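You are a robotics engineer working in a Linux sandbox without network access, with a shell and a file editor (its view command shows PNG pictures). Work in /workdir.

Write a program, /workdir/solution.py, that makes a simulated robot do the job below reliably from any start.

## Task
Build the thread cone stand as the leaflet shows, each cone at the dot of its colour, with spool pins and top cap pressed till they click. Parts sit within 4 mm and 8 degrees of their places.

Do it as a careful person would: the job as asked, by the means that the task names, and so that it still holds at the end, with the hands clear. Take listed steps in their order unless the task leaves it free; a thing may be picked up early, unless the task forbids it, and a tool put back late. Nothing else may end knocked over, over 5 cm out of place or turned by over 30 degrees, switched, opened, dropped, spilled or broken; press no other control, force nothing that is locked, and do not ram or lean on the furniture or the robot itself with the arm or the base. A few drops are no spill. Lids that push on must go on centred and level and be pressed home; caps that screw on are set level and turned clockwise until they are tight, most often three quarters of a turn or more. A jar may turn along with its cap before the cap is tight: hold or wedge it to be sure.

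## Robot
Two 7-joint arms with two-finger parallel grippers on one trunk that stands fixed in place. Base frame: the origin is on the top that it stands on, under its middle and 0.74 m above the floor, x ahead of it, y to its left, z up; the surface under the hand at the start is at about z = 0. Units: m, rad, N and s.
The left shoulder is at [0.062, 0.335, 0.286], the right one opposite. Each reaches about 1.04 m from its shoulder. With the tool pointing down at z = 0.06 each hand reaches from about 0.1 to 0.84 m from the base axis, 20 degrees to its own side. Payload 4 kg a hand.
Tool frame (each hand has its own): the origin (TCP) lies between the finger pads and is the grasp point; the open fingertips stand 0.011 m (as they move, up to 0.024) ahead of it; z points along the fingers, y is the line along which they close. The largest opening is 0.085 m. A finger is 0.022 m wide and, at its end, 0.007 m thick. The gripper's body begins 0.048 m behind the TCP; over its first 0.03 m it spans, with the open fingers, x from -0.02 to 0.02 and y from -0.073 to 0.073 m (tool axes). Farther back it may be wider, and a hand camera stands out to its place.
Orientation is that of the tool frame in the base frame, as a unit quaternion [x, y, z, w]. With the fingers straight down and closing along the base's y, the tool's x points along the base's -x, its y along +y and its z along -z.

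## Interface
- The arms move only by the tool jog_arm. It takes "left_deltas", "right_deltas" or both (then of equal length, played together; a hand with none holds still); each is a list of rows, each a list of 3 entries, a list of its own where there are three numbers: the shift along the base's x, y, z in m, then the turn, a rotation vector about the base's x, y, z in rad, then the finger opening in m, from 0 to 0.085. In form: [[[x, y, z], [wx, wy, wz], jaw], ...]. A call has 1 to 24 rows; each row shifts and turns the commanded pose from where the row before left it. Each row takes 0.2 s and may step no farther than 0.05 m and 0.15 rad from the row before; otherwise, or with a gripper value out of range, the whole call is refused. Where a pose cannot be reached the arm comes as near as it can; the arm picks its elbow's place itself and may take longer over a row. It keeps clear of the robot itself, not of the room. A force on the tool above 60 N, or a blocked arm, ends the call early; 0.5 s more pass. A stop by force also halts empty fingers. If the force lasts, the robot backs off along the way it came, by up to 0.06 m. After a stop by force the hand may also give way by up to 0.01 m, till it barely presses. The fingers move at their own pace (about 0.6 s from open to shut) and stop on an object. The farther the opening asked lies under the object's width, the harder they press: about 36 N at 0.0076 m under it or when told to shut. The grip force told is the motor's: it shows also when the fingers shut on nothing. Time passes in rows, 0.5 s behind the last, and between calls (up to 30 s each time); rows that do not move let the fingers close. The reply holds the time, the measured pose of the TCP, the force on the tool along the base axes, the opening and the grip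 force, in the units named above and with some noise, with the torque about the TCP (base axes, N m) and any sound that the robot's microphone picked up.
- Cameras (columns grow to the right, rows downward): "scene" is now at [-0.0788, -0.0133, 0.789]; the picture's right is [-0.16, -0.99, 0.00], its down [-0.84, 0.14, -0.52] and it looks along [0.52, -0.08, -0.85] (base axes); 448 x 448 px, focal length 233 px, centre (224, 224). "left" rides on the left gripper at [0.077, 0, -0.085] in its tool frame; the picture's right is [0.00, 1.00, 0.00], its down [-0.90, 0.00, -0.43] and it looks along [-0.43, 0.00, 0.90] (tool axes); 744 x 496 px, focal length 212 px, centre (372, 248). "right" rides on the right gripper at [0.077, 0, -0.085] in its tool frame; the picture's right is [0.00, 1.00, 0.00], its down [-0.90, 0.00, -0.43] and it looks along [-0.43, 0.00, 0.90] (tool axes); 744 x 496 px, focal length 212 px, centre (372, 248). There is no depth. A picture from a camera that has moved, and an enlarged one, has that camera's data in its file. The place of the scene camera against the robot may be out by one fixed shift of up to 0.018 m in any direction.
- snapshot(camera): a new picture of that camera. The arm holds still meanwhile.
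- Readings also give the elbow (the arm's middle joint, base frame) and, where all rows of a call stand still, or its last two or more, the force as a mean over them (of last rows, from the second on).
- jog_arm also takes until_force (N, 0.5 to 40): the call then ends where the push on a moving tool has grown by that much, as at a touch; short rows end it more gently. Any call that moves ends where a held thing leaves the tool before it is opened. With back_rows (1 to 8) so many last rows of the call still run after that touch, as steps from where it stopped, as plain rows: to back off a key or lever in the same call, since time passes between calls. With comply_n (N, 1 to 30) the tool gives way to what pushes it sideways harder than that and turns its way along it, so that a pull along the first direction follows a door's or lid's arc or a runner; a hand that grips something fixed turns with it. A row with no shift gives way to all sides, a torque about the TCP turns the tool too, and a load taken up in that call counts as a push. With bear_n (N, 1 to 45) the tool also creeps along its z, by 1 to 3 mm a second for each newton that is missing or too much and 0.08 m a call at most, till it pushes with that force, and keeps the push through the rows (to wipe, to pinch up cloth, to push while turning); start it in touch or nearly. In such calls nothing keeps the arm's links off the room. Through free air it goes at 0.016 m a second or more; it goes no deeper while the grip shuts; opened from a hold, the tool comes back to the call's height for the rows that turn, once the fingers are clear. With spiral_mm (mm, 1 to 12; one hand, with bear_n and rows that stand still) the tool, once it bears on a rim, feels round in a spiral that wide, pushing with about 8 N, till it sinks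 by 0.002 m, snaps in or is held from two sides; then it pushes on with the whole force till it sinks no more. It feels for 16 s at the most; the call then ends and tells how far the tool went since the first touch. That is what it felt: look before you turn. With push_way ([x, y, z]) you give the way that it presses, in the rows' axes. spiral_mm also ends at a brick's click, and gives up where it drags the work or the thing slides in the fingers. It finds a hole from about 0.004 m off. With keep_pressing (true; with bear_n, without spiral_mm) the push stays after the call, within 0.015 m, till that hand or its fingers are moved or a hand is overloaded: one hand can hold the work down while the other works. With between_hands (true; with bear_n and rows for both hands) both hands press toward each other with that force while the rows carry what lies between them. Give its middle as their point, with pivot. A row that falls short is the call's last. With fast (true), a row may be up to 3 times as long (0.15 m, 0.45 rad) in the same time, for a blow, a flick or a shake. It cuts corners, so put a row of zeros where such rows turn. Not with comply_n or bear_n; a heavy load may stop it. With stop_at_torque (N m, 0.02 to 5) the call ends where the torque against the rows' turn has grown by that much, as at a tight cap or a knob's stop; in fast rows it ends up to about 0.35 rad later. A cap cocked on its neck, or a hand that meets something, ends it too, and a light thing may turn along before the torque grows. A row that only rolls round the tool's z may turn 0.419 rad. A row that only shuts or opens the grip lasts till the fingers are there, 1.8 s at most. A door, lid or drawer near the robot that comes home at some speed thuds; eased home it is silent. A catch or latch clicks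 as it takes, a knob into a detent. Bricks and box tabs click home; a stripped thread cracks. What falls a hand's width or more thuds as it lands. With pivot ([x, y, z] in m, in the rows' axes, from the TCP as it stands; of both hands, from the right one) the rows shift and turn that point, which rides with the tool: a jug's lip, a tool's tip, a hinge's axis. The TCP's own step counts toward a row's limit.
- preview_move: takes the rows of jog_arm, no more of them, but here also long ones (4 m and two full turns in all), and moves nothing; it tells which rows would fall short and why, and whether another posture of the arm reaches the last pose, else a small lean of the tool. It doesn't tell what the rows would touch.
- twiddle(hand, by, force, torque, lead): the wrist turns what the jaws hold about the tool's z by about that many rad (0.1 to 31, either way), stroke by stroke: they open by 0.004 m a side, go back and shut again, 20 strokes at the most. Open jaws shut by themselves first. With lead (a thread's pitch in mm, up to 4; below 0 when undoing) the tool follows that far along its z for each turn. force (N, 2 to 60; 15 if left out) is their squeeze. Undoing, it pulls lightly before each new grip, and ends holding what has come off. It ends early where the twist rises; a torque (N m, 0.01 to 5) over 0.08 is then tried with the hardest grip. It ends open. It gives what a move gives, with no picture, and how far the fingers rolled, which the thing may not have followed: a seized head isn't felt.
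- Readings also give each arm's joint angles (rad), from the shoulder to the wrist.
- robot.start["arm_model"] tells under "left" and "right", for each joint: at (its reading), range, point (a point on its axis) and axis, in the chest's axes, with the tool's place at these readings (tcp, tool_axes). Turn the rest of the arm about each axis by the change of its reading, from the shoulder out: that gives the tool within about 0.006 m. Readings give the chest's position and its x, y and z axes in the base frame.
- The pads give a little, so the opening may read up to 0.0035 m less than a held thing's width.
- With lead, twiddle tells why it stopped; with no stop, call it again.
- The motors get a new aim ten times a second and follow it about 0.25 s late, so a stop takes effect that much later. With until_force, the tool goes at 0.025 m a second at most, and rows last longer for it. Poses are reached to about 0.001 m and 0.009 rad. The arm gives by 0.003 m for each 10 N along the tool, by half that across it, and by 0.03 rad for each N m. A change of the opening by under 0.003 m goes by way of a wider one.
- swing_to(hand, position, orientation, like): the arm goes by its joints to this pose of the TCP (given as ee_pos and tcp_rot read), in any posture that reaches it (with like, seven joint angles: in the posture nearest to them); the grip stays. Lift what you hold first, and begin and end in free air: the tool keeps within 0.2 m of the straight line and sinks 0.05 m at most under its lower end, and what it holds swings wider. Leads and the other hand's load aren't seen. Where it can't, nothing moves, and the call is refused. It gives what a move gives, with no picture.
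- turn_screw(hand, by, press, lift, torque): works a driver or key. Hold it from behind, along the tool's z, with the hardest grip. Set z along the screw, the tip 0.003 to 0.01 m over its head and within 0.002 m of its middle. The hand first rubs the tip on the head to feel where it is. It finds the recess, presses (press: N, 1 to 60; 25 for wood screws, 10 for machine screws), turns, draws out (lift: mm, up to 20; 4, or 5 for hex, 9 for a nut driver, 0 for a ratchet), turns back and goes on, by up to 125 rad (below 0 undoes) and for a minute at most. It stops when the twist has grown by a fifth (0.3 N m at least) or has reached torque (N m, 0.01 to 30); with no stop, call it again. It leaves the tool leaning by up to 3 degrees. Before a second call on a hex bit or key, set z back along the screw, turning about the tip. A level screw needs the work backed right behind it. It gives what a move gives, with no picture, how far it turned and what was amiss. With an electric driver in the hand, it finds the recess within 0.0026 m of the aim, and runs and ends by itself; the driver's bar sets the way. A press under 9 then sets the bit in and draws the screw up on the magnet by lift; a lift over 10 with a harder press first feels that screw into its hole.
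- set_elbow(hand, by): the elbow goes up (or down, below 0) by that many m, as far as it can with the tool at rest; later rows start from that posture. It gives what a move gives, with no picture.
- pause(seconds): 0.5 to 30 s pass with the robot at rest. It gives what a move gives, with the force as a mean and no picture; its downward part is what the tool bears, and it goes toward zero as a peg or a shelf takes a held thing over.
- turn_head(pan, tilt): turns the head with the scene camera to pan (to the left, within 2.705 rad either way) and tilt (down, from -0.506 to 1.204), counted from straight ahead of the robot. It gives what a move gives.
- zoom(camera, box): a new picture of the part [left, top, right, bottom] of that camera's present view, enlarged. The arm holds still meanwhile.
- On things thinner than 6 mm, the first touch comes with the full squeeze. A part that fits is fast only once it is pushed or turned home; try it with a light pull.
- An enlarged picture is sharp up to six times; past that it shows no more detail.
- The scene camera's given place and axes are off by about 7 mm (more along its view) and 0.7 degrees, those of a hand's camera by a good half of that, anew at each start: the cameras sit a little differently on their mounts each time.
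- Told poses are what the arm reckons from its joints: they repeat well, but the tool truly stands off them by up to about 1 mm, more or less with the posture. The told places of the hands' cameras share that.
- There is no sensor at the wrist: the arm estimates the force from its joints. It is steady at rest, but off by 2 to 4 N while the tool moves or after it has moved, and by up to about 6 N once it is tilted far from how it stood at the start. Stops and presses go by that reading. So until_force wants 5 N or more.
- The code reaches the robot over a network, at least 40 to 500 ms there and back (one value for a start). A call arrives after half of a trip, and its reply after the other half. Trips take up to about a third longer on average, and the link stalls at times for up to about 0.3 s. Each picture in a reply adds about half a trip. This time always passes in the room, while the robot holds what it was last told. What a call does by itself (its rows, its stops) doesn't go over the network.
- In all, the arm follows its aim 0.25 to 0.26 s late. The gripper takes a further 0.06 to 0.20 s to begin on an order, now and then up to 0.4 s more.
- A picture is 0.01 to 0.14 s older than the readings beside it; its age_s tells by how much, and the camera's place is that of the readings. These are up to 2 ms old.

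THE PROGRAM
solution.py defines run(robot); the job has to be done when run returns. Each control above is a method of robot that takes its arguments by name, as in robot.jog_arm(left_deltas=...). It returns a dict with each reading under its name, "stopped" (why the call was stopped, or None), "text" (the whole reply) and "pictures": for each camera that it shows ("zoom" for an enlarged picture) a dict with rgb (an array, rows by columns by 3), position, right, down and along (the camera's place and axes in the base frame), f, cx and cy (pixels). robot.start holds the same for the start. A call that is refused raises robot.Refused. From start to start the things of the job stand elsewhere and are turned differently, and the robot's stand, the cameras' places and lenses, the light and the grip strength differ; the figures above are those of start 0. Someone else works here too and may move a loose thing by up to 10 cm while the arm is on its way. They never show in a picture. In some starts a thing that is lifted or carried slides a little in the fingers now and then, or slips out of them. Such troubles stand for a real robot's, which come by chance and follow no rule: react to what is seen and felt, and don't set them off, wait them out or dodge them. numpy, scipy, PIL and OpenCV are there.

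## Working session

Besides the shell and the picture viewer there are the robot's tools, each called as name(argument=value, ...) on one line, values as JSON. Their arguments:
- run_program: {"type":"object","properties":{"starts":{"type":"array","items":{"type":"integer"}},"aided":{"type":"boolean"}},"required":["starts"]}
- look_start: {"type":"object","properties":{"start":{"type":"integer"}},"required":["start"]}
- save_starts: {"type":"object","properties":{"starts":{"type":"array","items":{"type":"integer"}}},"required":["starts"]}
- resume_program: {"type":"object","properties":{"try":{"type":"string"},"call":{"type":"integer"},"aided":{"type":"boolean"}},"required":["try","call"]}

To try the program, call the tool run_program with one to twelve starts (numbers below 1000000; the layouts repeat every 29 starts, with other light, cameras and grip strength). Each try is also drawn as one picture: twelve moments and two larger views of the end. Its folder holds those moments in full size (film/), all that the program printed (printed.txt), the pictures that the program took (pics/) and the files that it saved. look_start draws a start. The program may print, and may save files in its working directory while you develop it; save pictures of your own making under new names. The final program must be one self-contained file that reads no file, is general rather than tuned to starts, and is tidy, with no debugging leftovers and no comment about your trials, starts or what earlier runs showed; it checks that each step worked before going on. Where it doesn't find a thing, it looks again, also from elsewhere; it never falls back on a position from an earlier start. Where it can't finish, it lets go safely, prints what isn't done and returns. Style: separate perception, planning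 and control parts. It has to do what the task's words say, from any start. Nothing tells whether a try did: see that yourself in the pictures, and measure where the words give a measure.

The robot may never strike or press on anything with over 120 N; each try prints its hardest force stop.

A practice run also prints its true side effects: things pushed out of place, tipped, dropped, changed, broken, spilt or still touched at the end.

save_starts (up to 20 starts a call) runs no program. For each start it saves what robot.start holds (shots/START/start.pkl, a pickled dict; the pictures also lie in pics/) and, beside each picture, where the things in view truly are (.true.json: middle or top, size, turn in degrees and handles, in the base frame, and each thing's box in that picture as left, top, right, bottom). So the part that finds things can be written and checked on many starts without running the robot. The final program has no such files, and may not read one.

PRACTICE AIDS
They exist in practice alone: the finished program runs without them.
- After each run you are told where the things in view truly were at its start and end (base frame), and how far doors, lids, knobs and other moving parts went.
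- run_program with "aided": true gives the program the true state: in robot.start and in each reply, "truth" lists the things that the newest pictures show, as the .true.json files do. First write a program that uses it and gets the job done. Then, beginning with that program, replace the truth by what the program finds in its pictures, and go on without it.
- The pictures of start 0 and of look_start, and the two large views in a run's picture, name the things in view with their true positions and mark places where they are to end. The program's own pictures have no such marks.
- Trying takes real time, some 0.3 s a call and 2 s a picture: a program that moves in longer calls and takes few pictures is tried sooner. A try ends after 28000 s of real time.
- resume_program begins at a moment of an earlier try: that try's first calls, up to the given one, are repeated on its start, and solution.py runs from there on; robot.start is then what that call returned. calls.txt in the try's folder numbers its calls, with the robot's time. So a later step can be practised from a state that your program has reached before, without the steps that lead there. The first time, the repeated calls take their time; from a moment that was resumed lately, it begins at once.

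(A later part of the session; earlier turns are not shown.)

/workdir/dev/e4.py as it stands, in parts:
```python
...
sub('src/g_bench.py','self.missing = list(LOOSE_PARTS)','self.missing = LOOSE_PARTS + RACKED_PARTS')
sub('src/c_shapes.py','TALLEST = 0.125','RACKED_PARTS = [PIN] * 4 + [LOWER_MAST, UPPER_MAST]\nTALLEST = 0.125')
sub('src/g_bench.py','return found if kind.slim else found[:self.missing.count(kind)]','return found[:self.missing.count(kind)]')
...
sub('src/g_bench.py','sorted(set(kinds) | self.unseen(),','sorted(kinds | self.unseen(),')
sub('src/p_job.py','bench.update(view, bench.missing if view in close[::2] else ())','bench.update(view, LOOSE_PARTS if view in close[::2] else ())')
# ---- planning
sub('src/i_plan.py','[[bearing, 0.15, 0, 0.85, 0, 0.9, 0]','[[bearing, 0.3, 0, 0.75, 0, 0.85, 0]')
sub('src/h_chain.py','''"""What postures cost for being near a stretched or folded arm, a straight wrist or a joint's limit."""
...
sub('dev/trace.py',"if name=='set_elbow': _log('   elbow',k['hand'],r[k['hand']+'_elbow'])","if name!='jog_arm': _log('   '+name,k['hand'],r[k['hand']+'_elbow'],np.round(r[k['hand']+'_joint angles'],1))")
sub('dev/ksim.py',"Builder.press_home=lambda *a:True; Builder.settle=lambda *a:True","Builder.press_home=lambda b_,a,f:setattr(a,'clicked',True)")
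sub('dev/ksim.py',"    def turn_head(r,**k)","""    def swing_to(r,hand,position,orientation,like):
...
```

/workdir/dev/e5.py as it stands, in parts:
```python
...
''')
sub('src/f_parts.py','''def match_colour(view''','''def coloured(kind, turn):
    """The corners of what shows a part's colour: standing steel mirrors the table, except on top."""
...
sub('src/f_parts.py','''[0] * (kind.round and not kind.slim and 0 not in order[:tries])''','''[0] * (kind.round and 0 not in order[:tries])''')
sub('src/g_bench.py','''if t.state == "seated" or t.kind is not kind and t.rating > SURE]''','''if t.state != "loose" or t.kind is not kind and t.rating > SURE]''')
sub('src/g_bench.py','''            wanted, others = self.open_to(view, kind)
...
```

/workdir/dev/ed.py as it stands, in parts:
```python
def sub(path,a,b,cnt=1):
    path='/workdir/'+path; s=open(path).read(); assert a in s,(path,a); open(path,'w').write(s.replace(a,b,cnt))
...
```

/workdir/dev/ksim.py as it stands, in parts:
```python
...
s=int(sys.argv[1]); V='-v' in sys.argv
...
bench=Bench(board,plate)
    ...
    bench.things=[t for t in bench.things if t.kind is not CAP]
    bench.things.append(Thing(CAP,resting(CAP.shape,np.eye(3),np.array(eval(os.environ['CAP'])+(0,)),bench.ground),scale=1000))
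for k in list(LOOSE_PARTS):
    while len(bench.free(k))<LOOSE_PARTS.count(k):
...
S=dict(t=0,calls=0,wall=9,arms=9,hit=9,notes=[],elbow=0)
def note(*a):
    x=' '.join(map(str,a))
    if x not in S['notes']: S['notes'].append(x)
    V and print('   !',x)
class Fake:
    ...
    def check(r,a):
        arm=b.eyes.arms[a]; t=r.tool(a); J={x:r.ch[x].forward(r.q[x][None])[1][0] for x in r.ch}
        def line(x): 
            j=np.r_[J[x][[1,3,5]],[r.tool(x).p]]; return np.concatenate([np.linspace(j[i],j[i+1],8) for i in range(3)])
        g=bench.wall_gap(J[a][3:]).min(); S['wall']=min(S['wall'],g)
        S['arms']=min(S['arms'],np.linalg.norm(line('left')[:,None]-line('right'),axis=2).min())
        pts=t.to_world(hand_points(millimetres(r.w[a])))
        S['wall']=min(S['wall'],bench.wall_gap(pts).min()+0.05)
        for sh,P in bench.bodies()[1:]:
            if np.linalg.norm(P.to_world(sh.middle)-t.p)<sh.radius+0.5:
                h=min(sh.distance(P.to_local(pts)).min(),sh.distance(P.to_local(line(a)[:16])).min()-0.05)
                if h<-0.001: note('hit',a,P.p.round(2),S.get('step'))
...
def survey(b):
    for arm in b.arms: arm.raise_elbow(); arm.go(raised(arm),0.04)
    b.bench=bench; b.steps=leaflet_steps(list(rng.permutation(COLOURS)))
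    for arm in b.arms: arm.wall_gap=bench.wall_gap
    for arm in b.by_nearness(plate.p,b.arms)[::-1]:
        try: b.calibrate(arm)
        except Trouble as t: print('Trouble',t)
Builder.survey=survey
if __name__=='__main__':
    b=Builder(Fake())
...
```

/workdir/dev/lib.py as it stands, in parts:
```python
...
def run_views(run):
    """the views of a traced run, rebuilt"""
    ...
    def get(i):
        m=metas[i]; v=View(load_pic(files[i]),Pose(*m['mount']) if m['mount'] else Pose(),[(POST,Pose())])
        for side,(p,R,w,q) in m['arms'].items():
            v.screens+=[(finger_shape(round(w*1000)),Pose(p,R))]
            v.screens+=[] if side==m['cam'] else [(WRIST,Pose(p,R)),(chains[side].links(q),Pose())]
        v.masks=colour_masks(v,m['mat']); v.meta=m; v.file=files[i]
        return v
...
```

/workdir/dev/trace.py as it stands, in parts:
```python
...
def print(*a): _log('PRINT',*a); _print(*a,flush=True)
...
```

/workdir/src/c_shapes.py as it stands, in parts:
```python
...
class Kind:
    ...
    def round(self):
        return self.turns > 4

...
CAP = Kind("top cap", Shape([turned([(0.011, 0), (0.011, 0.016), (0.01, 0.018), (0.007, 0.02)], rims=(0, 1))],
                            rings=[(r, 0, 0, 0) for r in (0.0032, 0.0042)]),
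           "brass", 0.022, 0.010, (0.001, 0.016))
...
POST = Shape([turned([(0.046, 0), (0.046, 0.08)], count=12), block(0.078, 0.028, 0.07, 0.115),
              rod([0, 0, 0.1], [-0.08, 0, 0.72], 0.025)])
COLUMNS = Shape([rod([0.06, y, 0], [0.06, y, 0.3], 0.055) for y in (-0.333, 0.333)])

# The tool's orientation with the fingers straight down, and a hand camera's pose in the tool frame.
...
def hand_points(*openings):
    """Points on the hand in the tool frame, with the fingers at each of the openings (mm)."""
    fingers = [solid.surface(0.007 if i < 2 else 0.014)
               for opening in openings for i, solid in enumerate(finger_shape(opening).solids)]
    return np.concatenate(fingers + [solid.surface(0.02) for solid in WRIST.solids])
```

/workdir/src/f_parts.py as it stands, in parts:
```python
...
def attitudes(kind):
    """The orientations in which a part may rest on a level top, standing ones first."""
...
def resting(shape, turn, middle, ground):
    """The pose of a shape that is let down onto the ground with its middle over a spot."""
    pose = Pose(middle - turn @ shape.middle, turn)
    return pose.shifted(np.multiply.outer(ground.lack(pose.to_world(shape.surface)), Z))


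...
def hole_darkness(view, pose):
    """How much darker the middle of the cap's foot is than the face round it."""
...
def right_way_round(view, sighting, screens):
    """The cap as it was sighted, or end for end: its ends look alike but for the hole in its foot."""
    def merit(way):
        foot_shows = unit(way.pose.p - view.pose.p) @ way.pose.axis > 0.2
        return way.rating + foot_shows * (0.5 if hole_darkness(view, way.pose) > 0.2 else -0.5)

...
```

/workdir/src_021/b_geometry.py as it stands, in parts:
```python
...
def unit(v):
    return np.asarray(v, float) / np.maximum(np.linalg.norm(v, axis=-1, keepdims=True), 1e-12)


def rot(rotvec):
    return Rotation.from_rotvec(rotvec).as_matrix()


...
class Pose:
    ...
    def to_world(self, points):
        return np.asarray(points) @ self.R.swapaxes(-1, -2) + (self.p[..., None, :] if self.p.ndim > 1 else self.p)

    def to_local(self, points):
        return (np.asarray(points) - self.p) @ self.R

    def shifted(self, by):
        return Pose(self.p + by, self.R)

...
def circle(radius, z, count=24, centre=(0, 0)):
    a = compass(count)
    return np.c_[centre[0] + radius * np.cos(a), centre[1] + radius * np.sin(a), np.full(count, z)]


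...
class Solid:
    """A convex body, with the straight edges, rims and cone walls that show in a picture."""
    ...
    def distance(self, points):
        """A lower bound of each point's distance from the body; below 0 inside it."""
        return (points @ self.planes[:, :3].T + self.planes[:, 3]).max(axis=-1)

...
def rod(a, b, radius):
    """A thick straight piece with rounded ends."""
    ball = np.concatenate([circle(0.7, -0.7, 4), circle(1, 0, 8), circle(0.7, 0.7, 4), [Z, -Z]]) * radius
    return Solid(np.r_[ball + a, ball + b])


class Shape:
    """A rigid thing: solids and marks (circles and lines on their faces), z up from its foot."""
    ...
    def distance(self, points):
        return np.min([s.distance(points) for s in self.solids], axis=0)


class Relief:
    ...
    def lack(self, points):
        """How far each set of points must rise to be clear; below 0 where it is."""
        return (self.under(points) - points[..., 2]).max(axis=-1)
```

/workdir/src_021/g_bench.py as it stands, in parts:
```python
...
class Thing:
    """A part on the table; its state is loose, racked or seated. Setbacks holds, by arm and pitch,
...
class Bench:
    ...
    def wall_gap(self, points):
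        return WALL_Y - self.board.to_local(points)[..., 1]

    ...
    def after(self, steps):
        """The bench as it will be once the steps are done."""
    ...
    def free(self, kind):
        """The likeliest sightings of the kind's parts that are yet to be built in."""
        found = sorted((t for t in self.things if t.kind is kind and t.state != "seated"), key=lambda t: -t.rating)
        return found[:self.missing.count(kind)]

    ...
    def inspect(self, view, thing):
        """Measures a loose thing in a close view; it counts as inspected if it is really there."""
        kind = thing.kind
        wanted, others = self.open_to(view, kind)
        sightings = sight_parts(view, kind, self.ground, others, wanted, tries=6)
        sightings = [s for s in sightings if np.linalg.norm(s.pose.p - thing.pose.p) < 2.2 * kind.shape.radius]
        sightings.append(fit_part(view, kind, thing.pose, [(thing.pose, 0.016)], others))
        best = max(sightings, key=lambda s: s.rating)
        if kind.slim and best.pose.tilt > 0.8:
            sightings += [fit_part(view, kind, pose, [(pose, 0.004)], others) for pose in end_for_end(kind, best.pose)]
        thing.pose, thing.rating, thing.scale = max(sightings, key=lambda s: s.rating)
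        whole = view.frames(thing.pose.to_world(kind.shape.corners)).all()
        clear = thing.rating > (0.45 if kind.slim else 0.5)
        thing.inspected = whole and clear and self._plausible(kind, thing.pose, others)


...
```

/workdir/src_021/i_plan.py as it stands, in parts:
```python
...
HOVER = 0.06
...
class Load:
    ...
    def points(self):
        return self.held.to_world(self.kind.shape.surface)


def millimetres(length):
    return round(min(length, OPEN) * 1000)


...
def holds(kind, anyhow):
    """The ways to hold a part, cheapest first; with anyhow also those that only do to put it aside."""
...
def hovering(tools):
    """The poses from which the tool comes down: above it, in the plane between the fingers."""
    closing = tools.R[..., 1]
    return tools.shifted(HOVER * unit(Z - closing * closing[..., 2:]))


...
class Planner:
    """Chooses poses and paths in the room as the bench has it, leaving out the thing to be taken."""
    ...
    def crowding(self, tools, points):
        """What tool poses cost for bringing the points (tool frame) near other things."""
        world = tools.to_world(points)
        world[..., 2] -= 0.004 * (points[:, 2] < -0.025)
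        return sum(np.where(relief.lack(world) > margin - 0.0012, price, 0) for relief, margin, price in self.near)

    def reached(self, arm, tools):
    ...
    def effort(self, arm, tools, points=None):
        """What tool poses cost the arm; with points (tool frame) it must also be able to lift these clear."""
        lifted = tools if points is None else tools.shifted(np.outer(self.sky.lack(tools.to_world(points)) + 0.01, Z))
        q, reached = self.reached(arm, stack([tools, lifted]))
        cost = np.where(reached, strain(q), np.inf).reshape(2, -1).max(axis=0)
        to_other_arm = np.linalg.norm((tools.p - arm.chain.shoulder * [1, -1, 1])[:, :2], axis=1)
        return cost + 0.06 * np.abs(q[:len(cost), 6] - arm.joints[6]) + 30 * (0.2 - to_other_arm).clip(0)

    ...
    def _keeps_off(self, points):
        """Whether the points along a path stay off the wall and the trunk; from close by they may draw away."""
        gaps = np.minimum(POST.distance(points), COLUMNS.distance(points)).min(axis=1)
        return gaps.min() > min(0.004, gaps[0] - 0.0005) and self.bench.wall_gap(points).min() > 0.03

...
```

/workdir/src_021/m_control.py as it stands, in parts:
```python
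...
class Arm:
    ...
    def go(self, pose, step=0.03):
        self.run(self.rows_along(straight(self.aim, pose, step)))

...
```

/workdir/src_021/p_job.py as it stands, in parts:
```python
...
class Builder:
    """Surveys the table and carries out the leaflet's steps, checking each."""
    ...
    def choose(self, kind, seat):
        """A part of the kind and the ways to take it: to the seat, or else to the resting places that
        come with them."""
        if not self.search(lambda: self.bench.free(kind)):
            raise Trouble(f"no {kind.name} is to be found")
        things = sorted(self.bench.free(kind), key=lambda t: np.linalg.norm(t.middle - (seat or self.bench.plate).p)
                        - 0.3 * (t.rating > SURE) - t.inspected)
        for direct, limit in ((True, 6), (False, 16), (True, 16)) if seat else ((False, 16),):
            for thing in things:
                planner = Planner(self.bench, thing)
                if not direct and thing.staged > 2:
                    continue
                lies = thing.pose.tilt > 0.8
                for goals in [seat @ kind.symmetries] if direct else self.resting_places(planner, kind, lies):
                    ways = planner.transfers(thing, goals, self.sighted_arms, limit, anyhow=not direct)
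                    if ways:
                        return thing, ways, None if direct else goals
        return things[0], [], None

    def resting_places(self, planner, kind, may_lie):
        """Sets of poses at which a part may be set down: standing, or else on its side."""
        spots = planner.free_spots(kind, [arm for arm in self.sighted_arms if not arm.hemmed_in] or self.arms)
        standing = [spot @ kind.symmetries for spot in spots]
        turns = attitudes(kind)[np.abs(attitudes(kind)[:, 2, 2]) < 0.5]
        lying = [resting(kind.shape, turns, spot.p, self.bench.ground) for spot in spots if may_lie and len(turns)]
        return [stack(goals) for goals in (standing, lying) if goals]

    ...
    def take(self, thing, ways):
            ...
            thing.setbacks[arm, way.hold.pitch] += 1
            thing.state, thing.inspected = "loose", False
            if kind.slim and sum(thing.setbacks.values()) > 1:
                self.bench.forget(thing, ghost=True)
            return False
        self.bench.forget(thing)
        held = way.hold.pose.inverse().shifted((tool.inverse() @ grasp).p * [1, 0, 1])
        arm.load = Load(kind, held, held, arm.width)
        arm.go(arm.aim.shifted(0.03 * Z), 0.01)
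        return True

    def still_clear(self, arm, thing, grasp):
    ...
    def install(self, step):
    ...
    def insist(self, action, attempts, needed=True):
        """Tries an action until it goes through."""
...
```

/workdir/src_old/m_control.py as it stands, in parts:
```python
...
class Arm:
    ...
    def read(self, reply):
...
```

```bash
cd /workdir/dev; python3 - <<'EOF'
from ed import *
sub('src/f_parts.py',"return way.rating + foot_shows * (0.5 if hole_darkness(view, way.pose) > 0.2 else -0.5)",
 "return way.rating + foot_shows * np.clip(1.5 * (hole_darkness(view, way.pose) - 0.25), -0.3, 0.3)")
sub('src/g_bench.py',"""        thing.pose, thing.rating, thing.scale = max(sightings, key=lambda s: s.rating)
""","""        best = max(sightings, key=lambda s: s.rating)
        thing.pose, thing.rating, thing.scale = right_way_round(view, best, others) if kind is CAP else best
""")
sub('src/c_shapes.py',"""COLUMNS = Shape([rod([0.06, y, 0], [0.06, y, 0.3], 0.055) for y in (-0.333, 0.333)])
""","""COLUMN_X, COLUMN_Y = 0.062, 0.335
COLUMNS = Shape([Solid(np.concatenate([circle(0.049, z, 16, (COLUMN_X, y)) for z in (0, 0.35)]))
                 for y in (-COLUMN_Y, COLUMN_Y)])


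def column_gap(points):
    \"\"\"How far the points are from the room round the columns, out of which the robot keeps its hands.\"\"\"
    off_axis = np.hypot(points[..., 0] - COLUMN_X, np.abs(points[..., 1]) - COLUMN_Y)
    return off_axis - np.interp(points[..., 2], (0.02, 0.03), (0.049, 0.057))

""")
sub('src/i_plan.py','''    """The poses from which the tool comes down: above it, in the plane between the fingers."""
    closing = tools.R[..., 1]
    return tools.shifted(HOVER * unit(Z - closing * closing[..., 2:]))
''','''    """The poses from which the tool comes down: above it, in the plane between the fingers, and beside a
    column more from behind."""
    closing, beside_column = tools.R[..., 1], column_gap(tools.p)[..., None] < 0.04
    return tools.shifted(HOVER * unit(unit(Z - closing * closing[..., 2:]) - beside_column * tools.axis))
''')
sub('src/i_plan.py','''        world[..., 2] -= 0.004 * (points[:, 2] < -0.025)
        return sum(np.where(relief.lack(world) > margin - 0.0012, price, 0) for relief, margin, price in self.near)
''','''        cost = np.where(column_gap(world).min(axis=-1) < 0.002, np.inf, 0)
        world[..., 2] -= 0.004 * (points[:, 2] < -0.025)
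        return cost + sum(np.where(relief.lack(world) > room - 0.0012, price, 0) for relief, room, price in self.near)
''')
sub('src/i_plan.py',"gaps = np.minimum(POST.distance(points), COLUMNS.distance(points)).min(axis=1)","gaps = np.minimum(POST.distance(points), column_gap(points)).min(axis=1)")
sub('src/p_job.py',"""        arm.go(arm.aim.shifted(0.03 * Z), 0.01)
        return True
""","""        arm.go(arm.aim.shifted(0.5 * (hovering(arm.aim).p - arm.aim.p)), 0.01)
        return True
""")
sub('dev/ksim.py',"""    bench.things.append(Thing(CAP,resting(CAP.shape,np.eye(3),np.array(eval(os.environ['CAP'])+(0,)),bench.ground),scale=1000))
""","""    _x,_y,_yaw,_tilt=eval(os.environ['CAP'])
    bench.things.append(Thing(CAP,resting(CAP.shape,rot(Z*np.radians(_yaw))@rot(Y*np.radians(_tilt)),np.array([_x,_y,0]),bench.ground),scale=1000))
""")
sub('dev/ksim.py',"""        S['wall']=min(S['wall'],bench.wall_gap(pts).min()+0.05)
""","""        S['wall']=min(S['wall'],bench.wall_gap(pts).min()+0.05)
        if column_gap(pts).min()<0: note('column',a,column_gap(pts).min().round(3),S.get('step'))
""")
EOF
grep -n "cap" ../runs/021_start8/log.txt | head -30; grep -n "cap" ../runs/021_start0/log.txt | head -30 | cut -c1-200; grep -i "cap" ../runs/021_start0/*.json ../runs/021_start0/*.txt -l
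```

```text
25:[77s c60] things: guide bar(0.218,-0.120,0.011 T0 r0.79) blue cone(0.468,0.087,0.062 T0 r0.78) green cone(0.413,0.191,0.062 T0 r0.76) red cone(0.358,-0.566,0.056 T0 r0.63) yellow cone(0.466,-0.312,0.062 T0 r0.79) mast joiner(0.207,0.100,0.030 T0 r0.83) cone holder(0.246,0.164,0.023 T0 r0.81) cone holder(0.321,0.250,0.017 T0 r0.79) cone holder(0.113,-0.169,0.017 T0 r0.78) top cap(0.128,-0.336,0.010 T0 r0.83) cone holder(0.112,-0.467,0.018 T96 r0.68)
221:[760s c411] == STEP top cap 0
222:[760s c411]   choose top cap(0.128,-0.336,0.010 T0 r0.83)  right cost 4.8 pitch 45 tooltilt 45 open 0.042 hold [-16.2   0.   26.2]  cpu 0.7
225:[780s c421]   inspected v107 top cap(0.127,-0.335,0.010 T0 r0.86) cpu 0.2
226:[780s c421]   choose top cap(0.127,-0.335,0.010 T0 r0.86) insp right cost 5.7 pitch 45 tooltilt 45 open 0.042 hold [-16.2   0.   26.2] STAGE cpu 1.7
227:[786s c425]    fit refit top cap v109 d [-1.2 -0.2  0.3] rot [ 0. -0.  0.] sup 0.44 shown 1.00
231:[796s c431] == STEP top cap 0
320:[824s c517] == STEP top cap 0
409:[856s c603] == STEP top cap 0
498:[887s c689] == STEP top cap 0
587:[918s c775] == STEP top cap 0
676:[949s c861] == STEP top cap 0
809:[1012s c994] PRINT Not in place: top cap.
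22:[60s c53] things: guide bar(0.195,-0.060,0.011 T0 r0.75) blue cone(0.432,0.066,0.062 T0 r0.83) green cone(0.412,0.260,0.056 T0 r0.79) red cone(0.397,-0.421,0.062 T0 r0.72) yellow cone(0.438,-0.307,
218:[677s c417] == STEP top cap 0
219:[677s c417]   choose top cap(0.150,-0.371,0.011 T90 r0.75)  right cost 14.6 pitch 135 tooltilt 47 open 0.031 hold [-20.5   0.   -2. ] STAGE cpu 2.2
222:[697s c427]   inspected v107 top cap(0.151,-0.371,0.011 T87 r0.76) cpu 0.6
223:[697s c427]   choose top cap(0.151,-0.371,0.011 T87 r0.76) NO WAYS
224:[697s c427]   forget top cap(0.151,-0.371,0.011 T87 r0.76) 
225:[697s c427] PRINT Trouble: the top cap cannot be taken where it is.
226:[697s c427] == STEP top cap 0
229:[712s c433]   choose top cap(0.149,-0.371,0.011 T77 r0.82) NO WAYS
231:[720s c437]   inspected v111 top cap(0.152,-0.371,0.011 T86 r0.75) cpu 0.5
232:[720s c437]   choose top cap(0.152,-0.371,0.011 T86 r0.75) NO WAYS
233:[720s c437]   forget top cap(0.152,-0.371,0.011 T86 r0.75) 
234:[720s c437] PRINT Trouble: the top cap cannot be taken where it is.
235:[720s c437] == STEP top cap 0
237:[729s c440]   choose top cap(0.460,0.006,0.036 T0 r0.41)  right cost 0.5 pitch 0 tooltilt 0 open 0.042 hold [ 0.   0.  30.7]  cpu 1.7
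239:[733s c443]   choose top cap(0.150,-0.367,0.011 T90 r0.72)  right cost 7.8 pitch 55 tooltilt 38 open 0.042 hold [-22.3   0.   18.3] STAGE cpu 3.1
241:[743s c447]   inspected v115 top cap(0.151,-0.371,0.011 T89 r0.65) cpu 0.4
242:[743s c447]   choose top cap(0.151,-0.371,0.011 T89 r0.65) NO WAYS
243:[743s c447]   forget top cap(0.151,-0.371,0.011 T89 r0.65) 
244:[743s c447] PRINT Trouble: the top cap cannot be taken where it is.
245:[743s c447] == STEP top cap 0
248:[763s c455]   choose top cap(0.149,-0.370,0.011 T90 r0.74)  right cost 14.9 pitch 135 tooltilt 47 open 0.031 hold [-20.5   0.   -2. ] STAGE cpu 4.2
250:[775s c461]   inspected v119 top cap(0.151,-0.371,0.011 T88 r0.66) cpu 0.4
251:[775s c461]   choose top cap(0.151,-0.371,0.011 T88 r0.66) NO WAYS
252:[775s c461]   forget top cap(0.151,-0.371,0.011 T88 r0.66) 
253:[775s c461] PRINT Trouble: the top cap cannot be taken where it is.
254:[775s c461] == STEP top cap 0
256:[786s c464]   choose top cap(0.460,-0.061,0.037 T90 r0.39)  left cost 5.6 pitch 70 tooltilt 20 open 0.042 hold [-18.    0.   10.2] STAGE cpu 3.8
259:[808s c474]   inspected v122 top cap(0.459,-0.054,0.037 T90 r0.22) cpu 0.6
261:[813s c478]   inspected v124 top cap(0.460,-0.054,0.037 T90 r0.26) cpu 0.4
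../runs/021_start0/log.txt
../runs/021_start0/printed.txtgrep: ../runs/021_start0/*.json: No such file or directory
```

```bash
cd /workdir/dev; python3 - <<'EOF'
exec(open('/workdir/dev/lib.py').read())
g,m,f=run_views('021_start0')
for x in f:
    if x[1]=='inspect' and x[2]=='top cap': print(x[0],x[3],x[4][:,2])
EOF
cat > kcap.py <<'EOF'
"""kcap.py START 'x,y,yaw,tilt' ... : dry run of the last step alone"""
import sys,os
cases=sys.argv[2:]; V_='-v' in cases; cases=[c for c in cases if c!='-v']
src=open('/workdir/dev/ksim.py').read().replace("if __name__=='__main__':","if False:")
for case in cases:
    os.environ['CAP']=case; G={'__name__':'k'}; exec(src,G)
    exec('''
b=Builder(Fake()); b.survey(); t0=S['t']
b.bench=bench=bench.after(b.steps[:-1])
try: b.insist(lambda: b.install(b.steps[-1]),3)
except Trouble as t: print('Stopped',t)
print(os.environ['CAP'],f"t {S['t']-t0:.0f}",*S['log'],S['notes'][:4],flush=True)
''',G)
EOF
export OMP_NUM_THREADS=1 OPENBLAS_NUM_THREADS=1
(timeout 400 python3 kcap.py 8 0.129,-0.335,0,180 0.127,-0.335,0,180 0.127,-0.335,0,0 > k/a.txt 2>&1 &) ; timeout 400 python3 kcap.py 0 0.151,-0.371,180,90 0.151,-0.371,160,90 0.151,-0.371,200,90; sleep 5; cat k/a.txt
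```

```text
107 [ 0.1415 -0.3715  0.0105] [0.9986 0.0192 0.0499]
111 [ 0.1421 -0.3709  0.0103] [ 0.9974 -0.0087  0.0722]
115 [ 0.1414 -0.3706  0.0108] [ 0.9996 -0.0103  0.0247]
119 [ 0.1412 -0.3709  0.0107] [ 0.9994 -0.0082  0.0327]
122 [ 0.4553 -0.0633  0.037 ] [0.3993 0.9168 0.0045]
124 [ 0.4559 -0.0636  0.037 ] [0.3957 0.9184 0.0034]
127 [ 0.1419 -0.3709  0.0103] [ 0.9974 -0.01    0.0714]
130 [ 0.4696 -0.0565  0.037 ] [-1.      0.0002 -0.0013]
132 [ 0.4685 -0.0571  0.037 ] [-1.      0.0018 -0.002 ]
135 [ 0.1417 -0.3706  0.0103] [ 0.9974 -0.016   0.0705]
138 [ 0.459  -0.0573  0.026 ] [-0.0004  0.0006  1.    ]
141 [0.4693 0.0124 0.0372] [-0.9998 -0.0018 -0.021 ]
143 [0.47   0.0131 0.0374] [-0.9992  0.0001 -0.0409]
147 [ 0.1416 -0.3711  0.0106] [0.9992 0.0071 0.0384]
0.151,-0.371,180,90 t 69 capR135 stage capR70 []
0.151,-0.371,160,90 t 65 capR135 stage capR70 []
0.151,-0.371,200,90 t 87 capL115 stage capL70 []
Trouble: the top cap cannot be taken where it is.
Trouble: no top cap is to be found.
Stopped no top cap is to be found
0.129,-0.335,0,180 t 9 []
Trouble: the top cap cannot be taken where it is.
Trouble: no top cap is to be found.
Stopped no top cap is to be found
0.127,-0.335,0,180 t 20 []
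0.127,-0.335,0,0 t 33 capR45 []
```

```bash
cd /workdir/dev; python3 - <<'EOF'
from ed import *
sub('src/p_job.py',"((True, 6), (False, 16), (True, 16)) if seat","((True, 6), (False, 16), (True, 16), (False, 28)) if seat")
EOF
export OMP_NUM_THREADS=1 OPENBLAS_NUM_THREADS=1
(timeout 400 python3 kcap.py 8 0.127,-0.335,0,180 -v > k/a.txt 2>&1 &) ; timeout 400 python3 kcap.py 0 0.151,-0.371,180,90  -v; sleep 5; cat k/a.txt
```

```text
== top cap 59
take top cap(0.151,-0.371,0.011 T90 r1.00) right 12.2 capR135
take top cap(0.410,0.130,0.017 T90 r1.00) right 5.8 capR70
0.151,-0.371,180,90 t 69 capR135 stage capR70 []
made up cone holder [0.1377 0.2472 0.    ]
== top cap 59
Trouble: the top cap cannot be taken where it is.
== top cap 73
Trouble: no top cap is to be found.
== top cap 77
Stopped no top cap is to be found
0.127,-0.335,0,180 t 20 []
```

```bash
cd /workdir/dev; cat > t11.py <<'EOF'
import sys,os
sys.argv=['x','8']; os.environ['CAP']='0.127,-0.335,0,180'
exec(open('/workdir/dev/ksim.py').read().replace("if __name__=='__main__':","if False:"))
b=Builder(Fake()); b.survey(); b.bench=bench=bench.after(b.steps[:-1])
thing=bench.free(CAP)[0]; pl=Planner(bench,thing); src=thing.pose@CAP.symmetries
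goals=b.resting_places(pl,CAP,True)[1]
for h in holds(CAP,True):
    if abs(h.pitch)<1.9: continue
    g=src@h.pose; tk=hand_points(millimetres(h.width),millimetres(h.opening))
    cr=pl.crowding(g,tk); bulk=np.r_[hand_points(millimetres(h.opening)),h.pose.to_local(CAP.shape.corners)]
    e=[pl.effort(a,g,bulk) for a in b.arms]
    pcs=goals@h.pose; lv=pl.crowding(pcs,hand_points(22,34))
    gp=column_gap(g.to_world(tk)).min(1); i=np.argmax(gp)
    print(round(np.degrees(h.pitch)),h.opening,h.pose.p.round(4),round(h.cost,1),'crowd',cr.min(),'gap',gp.max().round(4),'low',g.to_world(tk)[i,:,2].min().round(4),'eff',[(x+cr).min().round(1) for x in e],'leave',lv.min())
EOF
OMP_NUM_THREADS=1 timeout 300 python3 t11.py
```

```text
115 0.041999999999999996 [-0.0109  0.      0.0049] 9.0 crowd inf gap 0.0017 low -0.005 eff [np.float64(inf), np.float64(inf)] leave inf
115 0.041999999999999996 [-0.0154  0.      0.0028] 9.1 crowd inf gap 0.0061 low -0.0029 eff [np.float64(inf), np.float64(inf)] leave inf
115 0.041999999999999996 [-0.0187  0.      0.0013] 9.1 crowd inf gap 0.0094 low -0.0014 eff [np.float64(inf), np.float64(inf)] leave 0.0
-115 0.041999999999999996 [0.0109 0.     0.0049] 9.1 crowd inf gap 0.0017 low -0.0409 eff [np.float64(inf), np.float64(inf)] leave inf
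-115 0.041999999999999996 [0.0154 0.     0.0028] 9.2 crowd inf gap 0.0061 low -0.0388 eff [np.float64(inf), np.float64(inf)] leave inf
115 0.041999999999999996 [-0.0208  0.      0.0003] 9.2 crowd inf gap 0.0115 low -0.0004 eff [np.float64(inf), np.float64(inf)] leave 0.0
-115 0.041999999999999996 [0.0187 0.     0.0013] 9.2 crowd inf gap 0.0094 low -0.0372 eff [np.float64(inf), np.float64(inf)] leave inf
115 0.041999999999999996 [-0.0083  0.     -0.0005] 9.3 crowd inf gap -0.0011 low 0.0004 eff [np.float64(inf), np.float64(inf)] leave inf
-115 0.041999999999999996 [0.0208 0.     0.0003] 9.3 crowd inf gap 0.0115 low -0.0363 eff [np.float64(inf), np.float64(inf)] leave inf
115 0.041999999999999996 [-0.0134  0.      0.0104] 9.3 crowd inf gap 0.0042 low -0.0105 eff [np.float64(inf), np.float64(inf)] leave inf
115 0.041999999999999996 [-0.0129  0.     -0.0026] 9.3 crowd inf gap 0.0017 low 0.0025 eff [np.float64(inf), np.float64(inf)] leave inf
115 0.041999999999999996 [-0.0162  0.     -0.0042] 9.4 crowd inf gap 0.0037 low 0.0041 eff [np.float64(inf), np.float64(inf)] leave inf
115 0.041999999999999996 [-0.0179  0.      0.0083] 9.4 crowd inf gap 0.0086 low -0.0084 eff [np.float64(inf), np.float64(inf)] leave 0.0
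-115 0.041999999999999996 [ 0.0083  0.     -0.0005] 9.4 crowd inf gap -0.0011 low -0.0355 eff [np.float64(inf), np.float64(inf)] leave inf
115 0.041999999999999996 [-0.0213  0.      0.0067] 9.4 crowd inf gap 0.0119 low -0.0068 eff [np.float64(inf), np.float64(inf)] leave 0.0
-115 0.041999999999999996 [0.0134 0.     0.0104] 9.4 crowd inf gap 0.0042 low -0.0464 eff [np.float64(inf), np.float64(inf)] leave inf
-115 0.041999999999999996 [ 0.0129  0.     -0.0026] 9.4 crowd inf gap 0.0017 low -0.0334 eff [np.float64(inf), np.float64(inf)] leave inf
115 0.041999999999999996 [-0.0183  0.     -0.0051] 9.4 crowd inf gap 0.005 low 0.005 eff [np.float64(inf), np.float64(inf)] leave 0.0
-115 0.041999999999999996 [ 0.0162  0.     -0.0042] 9.5 crowd inf gap 0.0037 low -0.0318 eff [np.float64(inf), np.float64(inf)] leave inf
-115 0.041999999999999996 [0.0179 0.     0.0083] 9.5 crowd inf gap 0.0086 low -0.0442 eff [np.float64(inf), np.float64(inf)] leave inf
-115 0.041999999999999996 [0.0213 0.     0.0067] 9.5 crowd inf gap 0.0119 low -0.0427 eff [np.float64(inf), np.float64(inf)] leave inf
-115 0.041999999999999996 [ 0.0183  0.     -0.0051] 9.5 crowd inf gap 0.005 low -0.0308 eff [np.float64(inf), np.float64(inf)] leave inf
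115 0.041999999999999996 [-0.0234  0.      0.0057] 10.1 crowd inf gap 0.0139 low -0.0058 eff [np.float64(inf), np.float64(inf)] leave 0.0
-115 0.041999999999999996 [0.0234 0.     0.0057] 10.2 crowd inf gap 0.0139 low -0.0417 eff [np.float64(inf), np.float64(inf)] leave inf
115 0.031 [-0.0109  0.      0.0049] 10.2 crowd inf gap 0.0017 low -0.005 eff [np.float64(inf), np.float64(inf)] leave inf
115 0.031 [-0.0154  0.      0.0028] 10.3 crowd inf gap 0.0061 low -0.0029 eff [np.float64(inf), np.float64(inf)] leave inf
115 0.031 [-0.0187  0.      0.0013] 10.3 crowd inf gap 0.0094 low -0.0014 eff [np.float64(inf), np.float64(inf)] leave 0.0
-115 0.031 [0.0109 0.     0.0049] 10.3 crowd inf gap 0.0017 low -0.0409 eff [np.float64(inf), np.float64(inf)] leave inf
-115 0.031 [0.0154 0.     0.0028] 10.4 crowd inf gap 0.0061 low -0.0388 eff [np.float64(inf), np.float64(inf)] leave inf
115 0.031 [-0.0208  0.      0.0003] 10.4 crowd inf gap 0.0115 low -0.0004 eff [np.float64(inf), np.float64(inf)] leave 0.0
-115 0.031 [0.0187 0.     0.0013] 10.4 crowd inf gap 0.0094 low -0.0372 eff [np.float64(inf), np.float64(inf)] leave inf
115 0.031 [-0.0083  0.     -0.0005] 10.5 crowd inf gap -0.0011 low 0.0004 eff [np.float64(inf), np.float64(inf)] leave inf
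-115 0.031 [0.0208 0.     0.0003] 10.5 crowd inf gap 0.0115 low -0.0363 eff [np.float64(inf), np.float64(inf)] leave inf
115 0.031 [-0.0134  0.      0.0104] 10.5 crowd inf gap 0.0042 low -0.0105 eff [np.float64(inf), np.float64(inf)] leave inf
115 0.031 [-0.0129  0.     -0.0026] 10.5 crowd inf gap 0.0017 low 0.0025 eff [np.float64(inf), np.float64(inf)] leave inf
115 0.031 [-0.0162  0.     -0.0042] 10.6 crowd inf gap 0.0037 low 0.0041 eff [np.float64(inf), np.float64(inf)] leave inf
115 0.031 [-0.0179  0.      0.0083] 10.6 crowd inf gap 0.0086 low -0.0084 eff [np.float64(inf), np.float64(inf)] leave 0.0
-115 0.031 [ 0.0083  0.     -0.0005] 10.6 crowd inf gap -0.0011 low -0.0355 eff [np.float64(inf), np.float64(inf)] leave inf
135 0.041999999999999996 [-0.0085  0.      0.0015] 10.6 crowd inf gap 0.001 low -0.0063 eff [np.float64(inf), np.float64(inf)] leave inf
115 0.031 [-0.0213  0.      0.0067] 10.6 crowd inf gap 0.0119 low -0.0068 eff [np.float64(inf), np.float64(inf)] leave 0.0
-115 0.031 [0.0134 0.     0.0104] 10.6 crowd inf gap 0.0042 low -0.0464 eff [np.float64(inf), np.float64(inf)] leave inf
-115 0.031 [ 0.0129  0.     -0.0026] 10.6 crowd inf gap 0.0017 low -0.0334 eff [np.float64(inf), np.float64(inf)] leave inf
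115 0.031 [-0.0183  0.     -0.0051] 10.6 crowd inf gap 0.005 low 0.005 eff [np.float64(inf), np.float64(inf)] leave 0.0
135 0.041999999999999996 [-0.012  0.    -0.002] 10.7 crowd inf gap 0.0044 low -0.0027 eff [np.float64(inf), np.float64(inf)] leave inf
-115 0.031 [ 0.0162  0.     -0.0042] 10.7 crowd inf gap 0.0037 low -0.0318 eff [np.float64(inf), np.float64(inf)] leave inf
-115 0.031 [0.0179 0.     0.0083] 10.7 crowd inf gap 0.0086 low -0.0442 eff [np.float64(inf), np.float64(inf)] leave inf
135 0.041999999999999996 [-0.0146  0.     -0.0046] 10.7 crowd inf gap 0.007 low -0.0001 eff [np.float64(inf), np.float64(inf)] leave inf
-135 0.041999999999999996 [0.0085 0.     0.0015] 10.7 crowd inf gap 0.001 low -0.0063 eff [np.float64(inf), np.float64(inf)] leave inf
-115 0.031 [0.0213 0.     0.0067] 10.7 crowd inf gap 0.0119 low -0.0427 eff [np.float64(inf), np.float64(inf)] leave inf
-115 0.031 [ 0.0183  0.     -0.0051] 10.7 crowd inf gap 0.005 low -0.0308 eff [np.float64(inf), np.float64(inf)] leave inf
-135 0.041999999999999996 [ 0.012  0.    -0.002] 10.8 crowd inf gap 0.0044 low -0.0027 eff [np.float64(inf), np.float64(inf)] leave inf
-135 0.041999999999999996 [ 0.0146  0.     -0.0046] 10.8 crowd inf gap 0.007 low -0.0001 eff [np.float64(inf), np.float64(inf)] leave inf
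135 0.041999999999999996 [-0.0162  0.     -0.0062] 10.8 crowd 0.7 gap 0.0086 low 0.0015 eff [np.float64(inf), np.float64(inf)] leave 0.0
135 0.041999999999999996 [-0.0127  0.      0.0058] 10.8 crowd inf gap 0.0051 low -0.0105 eff [np.float64(inf), np.float64(inf)] leave inf
135 0.041999999999999996 [-0.0042  0.     -0.0027] 10.8 crowd inf gap -0.0032 low -0.002 eff [np.float64(inf), np.float64(inf)] leave inf
135 0.041999999999999996 [-0.0162  0.      0.0022] 10.9 crowd inf gap 0.0086 low -0.007 eff [np.float64(inf), np.float64(inf)] leave 0.0
135 0.041999999999999996 [-0.0078  0.     -0.0062] 10.9 crowd inf gap 0.0003 low 0.0015 eff [np.float64(inf), np.float64(inf)] leave inf
-135 0.041999999999999996 [ 0.0162  0.     -0.0062] 10.9 crowd 0.7 gap 0.0086 low 0.0015 eff [np.float64(inf), np.float64(0.9)] leave inf
135 0.041999999999999996 [-0.0104  0.     -0.0089] 10.9 crowd 2.7 gap 0.0028 low 0.0041 eff [np.float64(inf), np.float64(inf)] leave inf
-135 0.041999999999999996 [ 0.0042  0.     -0.0027] 10.9 crowd inf gap -0.0032 low -0.002 eff [np.float64(inf), np.float64(inf)] leave inf
-135 0.041999999999999996 [0.0127 0.     0.0058] 10.9 crowd inf gap 0.0051 low -0.0105 eff [np.float64(inf), np.float64(inf)] leave inf
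-135 0.041999999999999996 [ 0.0078  0.     -0.0062] 11.0 crowd inf gap 0.0003 low 0.0015 eff [np.float64(inf), np.float64(inf)] leave inf
-135 0.041999999999999996 [0.0162 0.     0.0022] 11.0 crowd inf gap 0.0086 low -0.007 eff [np.float64(inf), np.float64(inf)] leave inf
135 0.041999999999999996 [-0.0189  0.     -0.0004] 11.0 crowd inf gap 0.0111 low -0.0044 eff [np.float64(inf), np.float64(inf)] leave 0.0
-135 0.041999999999999996 [ 0.0104  0.     -0.0089] 11.0 crowd 2.7 gap 0.0028 low 0.0041 eff [np.float64(inf), np.float64(2.9)] leave inf
135 0.041999999999999996 [-0.012   0.     -0.0105] 11.0 crowd 2.7 gap 0.0034 low 0.0058 eff [np.float64(inf), np.float64(inf)] leave inf
-135 0.041999999999999996 [ 0.0189  0.     -0.0004] 11.1 crowd inf gap 0.0111 low -0.0044 eff [np.float64(inf), np.float64(inf)] leave inf
-135 0.041999999999999996 [ 0.012   0.     -0.0105] 11.1 crowd 2.7 gap 0.0034 low 0.0058 eff [np.float64(inf), np.float64(2.9)] leave inf
115 0.031 [-0.0234  0.      0.0057] 11.3 crowd inf gap 0.0139 low -0.0058 eff [np.float64(inf), np.float64(inf)] leave 0.0
-115 0.031 [0.0234 0.     0.0057] 11.4 crowd inf gap 0.0139 low -0.0417 eff [np.float64(inf), np.float64(inf)] leave inf
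135 0.041999999999999996 [-0.0205  0.     -0.002 ] 11.5 crowd inf gap 0.0127 low -0.0027 eff [np.float64(inf), np.float64(inf)] leave 0.0
-135 0.041999999999999996 [ 0.0205  0.     -0.002 ] 11.6 crowd inf gap 0.0127 low -0.0027 eff [np.float64(inf), np.float64(inf)] leave inf
135 0.041999999999999996 [-0.0184  0.     -0.0084] 11.6 crowd 0.7 gap 0.0107 low 0.0036 eff [np.float64(inf), np.float64(inf)] leave 0.0
-135 0.041999999999999996 [ 0.0184  0.     -0.0084] 11.7 crowd 0.7 gap 0.0107 low 0.0036 eff [np.float64(inf), np.float64(0.9)] leave inf
135 0.031 [-0.0085  0.      0.0015] 11.8 crowd inf gap 0.001 low -0.0063 eff [np.float64(inf), np.float64(inf)] leave inf
135 0.031 [-0.012  0.    -0.002] 11.9 crowd inf gap 0.0044 low -0.0027 eff [np.float64(inf), np.float64(inf)] leave inf
135 0.041999999999999996 [-0.0141  0.     -0.0126] 11.9 crowd 0.7 gap 0.0037 low 0.0079 eff [np.float64(inf), np.float64(inf)] leave inf
135 0.031 [-0.0146  0.     -0.0046] 11.9 crowd inf gap 0.007 low -0.0001 eff [np.float64(inf), np.float64(inf)] leave inf
-135 0.031 [0.0085 0.     0.0015] 11.9 crowd inf gap 0.001 low -0.0063 eff [np.float64(inf), np.float64(inf)] leave inf
-135 0.031 [ 0.012  0.    -0.002] 12.0 crowd inf gap 0.0044 low -0.0027 eff [np.float64(inf), np.float64(inf)] leave inf
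-135 0.041999999999999996 [ 0.0141  0.     -0.0126] 12.0 crowd 0.7 gap 0.0037 low 0.0079 eff [np.float64(inf), np.float64(0.9)] leave inf
-135 0.031 [ 0.0146  0.     -0.0046] 12.0 crowd inf gap 0.007 low -0.0001 eff [np.float64(inf), np.float64(inf)] leave inf
135 0.031 [-0.0162  0.     -0.0062] 12.0 crowd 0.7 gap 0.0086 low 0.0015 eff [np.float64(inf), np.float64(inf)] leave 0.0
135 0.031 [-0.0127  0.      0.0058] 12.0 crowd inf gap 0.0051 low -0.0105 eff [np.float64(inf), np.float64(inf)] leave inf
135 0.031 [-0.0042  0.     -0.0027] 12.0 crowd inf gap -0.0032 low -0.002 eff [np.float64(inf), np.float64(inf)] leave inf
135 0.031 [-0.0162  0.      0.0022] 12.1 crowd inf gap 0.0086 low -0.007 eff [np.float64(inf), np.float64(inf)] leave 0.0
135 0.031 [-0.0078  0.     -0.0062] 12.1 crowd inf gap 0.0003 low 0.0015 eff [np.float64(inf), np.float64(inf)] leave inf
-135 0.031 [ 0.0162  0.     -0.0062] 12.1 crowd 0.7 gap 0.0086 low 0.0015 eff [np.float64(inf), np.float64(0.9)] leave inf
135 0.031 [-0.0104  0.     -0.0089] 12.1 crowd 2.7 gap 0.0028 low 0.0041 eff [np.float64(inf), np.float64(inf)] leave inf
-135 0.031 [ 0.0042  0.     -0.0027] 12.1 crowd inf gap -0.0032 low -0.002 eff [np.float64(inf), np.float64(inf)] leave inf
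-135 0.031 [0.0127 0.     0.0058] 12.1 crowd inf gap 0.0051 low -0.0105 eff [np.float64(inf), np.float64(inf)] leave inf
-135 0.031 [ 0.0078  0.     -0.0062] 12.2 crowd inf gap 0.0003 low 0.0015 eff [np.float64(inf), np.float64(inf)] leave inf
-135 0.031 [0.0162 0.     0.0022] 12.2 crowd inf gap 0.0086 low -0.007 eff [np.float64(inf), np.float64(inf)] leave inf
135 0.031 [-0.0189  0.     -0.0004] 12.2 crowd inf gap 0.0111 low -0.0044 eff [np.float64(inf), np.float64(inf)] leave 0.0
-135 0.031 [ 0.0104  0.     -0.0089] 12.2 crowd 2.7 gap 0.0028 low 0.0041 eff [np.float64(inf), np.float64(2.9)] leave inf
135 0.031 [-0.012   0.     -0.0105] 12.2 crowd 2.7 gap 0.0034 low 0.0058 eff [np.float64(inf), np.float64(inf)] leave inf
-135 0.031 [ 0.0189  0.     -0.0004] 12.3 crowd inf gap 0.0111 low -0.0044 eff [np.float64(inf), np.float64(inf)] leave inf
-135 0.031 [ 0.012   0.     -0.0105] 12.3 crowd 2.7 gap 0.0034 low 0.0058 eff [np.float64(inf), np.float64(2.9)] leave inf
135 0.031 [-0.0205  0.     -0.002 ] 12.7 crowd inf gap 0.0127 low -0.0027 eff [np.float64(inf), np.float64(inf)] leave 0.0
-135 0.031 [ 0.0205  0.     -0.002 ] 12.8 crowd inf gap 0.0127 low -0.0027 eff [np.float64(inf), np.float64(inf)] leave inf
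135 0.031 [-0.0184  0.     -0.0084] 12.8 crowd 0.7 gap 0.0107 low 0.0036 eff [np.float64(inf), np.float64(inf)] leave 0.0
-135 0.031 [ 0.0184  0.     -0.0084] 12.9 crowd 0.7 gap 0.0107 low 0.0036 eff [np.float64(inf), np.float64(0.9)] leave inf
135 0.031 [-0.0141  0.     -0.0126] 13.1 crowd 0.7 gap 0.0037 low 0.0079 eff [np.float64(inf), np.float64(inf)] leave inf
-135 0.031 [ 0.0141  0.     -0.0126] 13.2 crowd 0.7 gap 0.0037 low 0.0079 eff [np.float64(inf), np.float64(0.9)] leave inf
```

```bash
cd /workdir/dev; python3 - <<'EOF'
from ed import *
sub('src/p_job.py',"""        turns = attitudes(kind)[np.abs(attitudes(kind)[:, 2, 2]) < 0.5]
        lying =""","""        turns = attitudes(kind)[np.abs(attitudes(kind)[:, 2, 2]) < 0.5]
        turns = np.r_[turns, turns @ rot(np.pi * Z)]
        lying =""")
EOF
export OMP_NUM_THREADS=1 OPENBLAS_NUM_THREADS=1
(timeout 400 python3 kcap.py 8 0.127,-0.335,0,180 0.129,-0.335,0,180 0.125,-0.335,0,180 -v > k/a.txt 2>&1 &) ; timeout 400 python3 kcap.py 0 0.151,-0.371,180,90 0.149,-0.370,175,90 0.151,-0.371,185,93  -v; sleep 15; cat k/a.txt
```

```text
== top cap 59
take top cap(0.151,-0.371,0.011 T90 r1.00) right 12.2 capR135
take top cap(0.410,0.130,0.017 T90 r1.00) right 5.8 capR70
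0.151,-0.371,180,90 t 69 capR135 stage capR70 []
== top cap 59
take top cap(0.149,-0.370,0.011 T90 r1.00) right 12.3 capR135
take top cap(0.410,0.130,0.017 T90 r1.00) right 5.8 capR70
0.149,-0.370,175,90 t 62 capR135 stage capR70 []
== top cap 59
take top cap(0.151,-0.371,0.016 T93 r1.00) right 11.4 capR135
take top cap(0.410,0.130,0.017 T90 r1.00) right 5.8 capR70
0.151,-0.371,185,93 t 61 capR135 stage capR70 []
made up cone holder [0.1377 0.2472 0.    ]
== top cap 59
take top cap(0.127,-0.335,0.010 T180 r1.00) right 12.1 capR135
take top cap(0.410,0.130,0.017 T90 r1.00) right 3.9 capR45
0.127,-0.335,0,180 t 63 capR135 stage capR45 []
made up cone holder [0.1377 0.2472 0.    ]
== top cap 59
take top cap(0.129,-0.335,0.010 T180 r1.00) right 12.1 capR135
take top cap(0.410,0.130,0.017 T90 r1.00) right 3.9 capR45
0.129,-0.335,0,180 t 67 capR135 stage capR45 []
made up cone holder [0.1377 0.2472 0.    ]
== top cap 59
take top cap(0.125,-0.335,0.010 T180 r1.00) right 12.2 capR135
take top cap(0.410,0.130,0.017 T90 r1.00) right 3.9 capR45
0.125,-0.335,0,180 t 63 capR135 stage capR45 []
```

```bash
cd /workdir; grep -n "guide bar" runs/021_start11/log.txt | cut -c1-190 | head -40; python3 - <<'EOF'
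import json,glob,numpy as np
rows=[]
for s in range(20):
    T={}
    for c in ('scene','left','right'):
        for t in json.load(open(f'/workdir/shots/{s}/pics/000_{c}.true.json'))['things']: T[(t['name'],tuple(t['centre']))]=t
    T=list(T.values())
    m=[t for t in T if t['name'].endswith('r mast')]; c=np.mean([t['centre'] for t in m],0); yaw=np.radians(m[0]['yaw'])
    R=np.array([[np.cos(yaw),-np.sin(yaw)],[np.sin(yaw),np.cos(yaw)]]); o=c[:2]-R@[0,0.095]
    for t in T:
        if t['name'] in('cone holder','mast joiner','thread guide bar','top cap') or 'thread cone' in t['name']:
            rows.append((t['name'].split()[-1],*((np.array(t['centre'][:2])-o)@R),t['tilt'],*t['centre'][:2]))
for k in set(r[0] for r in rows):
    a=np.array([r[1:] for r in rows if r[0]==k]); print(k,len(a),'x',a[:,0].min().round(2),a[:,0].max().round(2),'y',a[:,1].min().round(2),a[:,1].max().round(2),'lying',((a[:,2]>30)&(a[:,2]<150)).sum(),'inv',(a[:,2]>150).sum(),'basex',a[:,3].min().round(2),a[:,3].max().round(2))
EOF
```

```text
25:[79s c58] things: guide bar(0.410,-0.054,0.011 T1 r0.63) blue cone(0.467,0.186,0.062 T0 r0.81) green cone(0.360,0.338,0.059 T12 r0.80) yellow cone(0.432,-0.251,0.062 T0 r0.79) mast joiner
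127:[472s c251]   choose guide bar(0.410,-0.054,0.011 T1 r0.63) NO WAYS
129:[481s c255]   inspected v63 guide bar(0.410,-0.054,0.011 T0 r0.63) cpu 0.9
130:[481s c255]   choose guide bar(0.410,-0.054,0.011 T0 r0.63) NO WAYS
131:[481s c255]   forget guide bar(0.410,-0.054,0.011 T0 r0.63) 
132:[481s c255] PRINT Trouble: the guide bar cannot be taken where it is.
134:[487s c258]   choose guide bar(0.410,-0.054,0.011 T0 r0.52) NO WAYS
136:[493s c262]   inspected v66 guide bar(0.410,-0.054,0.011 T0 r0.65) cpu 0.9
137:[493s c262]   choose guide bar(0.410,-0.054,0.011 T0 r0.65) NO WAYS
138:[493s c262]   forget guide bar(0.410,-0.054,0.011 T0 r0.65) 
139:[493s c262] PRINT Trouble: the guide bar cannot be taken where it is.
224:[777s c414] == STEP guide bar 0
225:[777s c414]   choose guide bar(0.409,-0.054,0.011 T0 r0.58) NO WAYS
229:[797s c422]   inspected v106 guide bar(0.407,-0.120,0.011 T0 r0.76) cpu 0.7
230:[797s c422]   choose guide bar(0.407,-0.120,0.011 T0 r0.76) insp right cost 4.0 pitch 0 tooltilt 0 open 0.036 hold [90.   0.  25.7] STAGE cpu 1.2
231:[805s c426]    fit refit guide bar v108 d [0.  0.4 0.2] rot [ 0. -0.  0.] sup 0.83 shown 0.73
236:[831s c439]   choose guide bar(0.390,0.230,0.011 T0 r1.00)  right cost 0.9 pitch 0 tooltilt 0 open 0.042 hold [ 0.   0.  25.7]  cpu 0.3
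238:[834s c443]   inspected v111 guide bar(0.391,0.230,0.011 T0 r0.74) cpu 0.4
239:[834s c443]   choose guide bar(0.391,0.230,0.011 T0 r0.74) insp right cost 0.9 pitch 0 tooltilt 0 open 0.042 hold [ 0.   0.  25.7]  cpu 0.3
240:[839s c447]    fit refit guide bar v113 d [-0.4 -0.1 -0. ] rot [ 0. -0. -0.] sup 0.87 shown 1.00
246:[867s c460]    fit confirm guide bar v115 d [-0.1  0.1  0.3] rot [-0.  0. -0.] sup 0.85 shown 0.99
266:[915s c489]    fit refit guide bar v122 d [-0.5 -0.5  0. ] rot [-0.   0.  -1.4] sup 0.84 shown 0.56
joiner 20 x -0.42 0.13 y -0.25 0.16 lying 0 inv 0 basex 0.12 0.7
bar 20 x -0.25 0.21 y -0.28 0.05 lying 0 inv 0 basex 0.13 0.65
holder 79 x -0.42 0.41 y -0.33 0.16 lying 0 inv 0 basex 0.06 0.95
cone 80 x -0.4 0.45 y -0.08 0.15 lying 1 inv 0 basex 0.17 0.95
```

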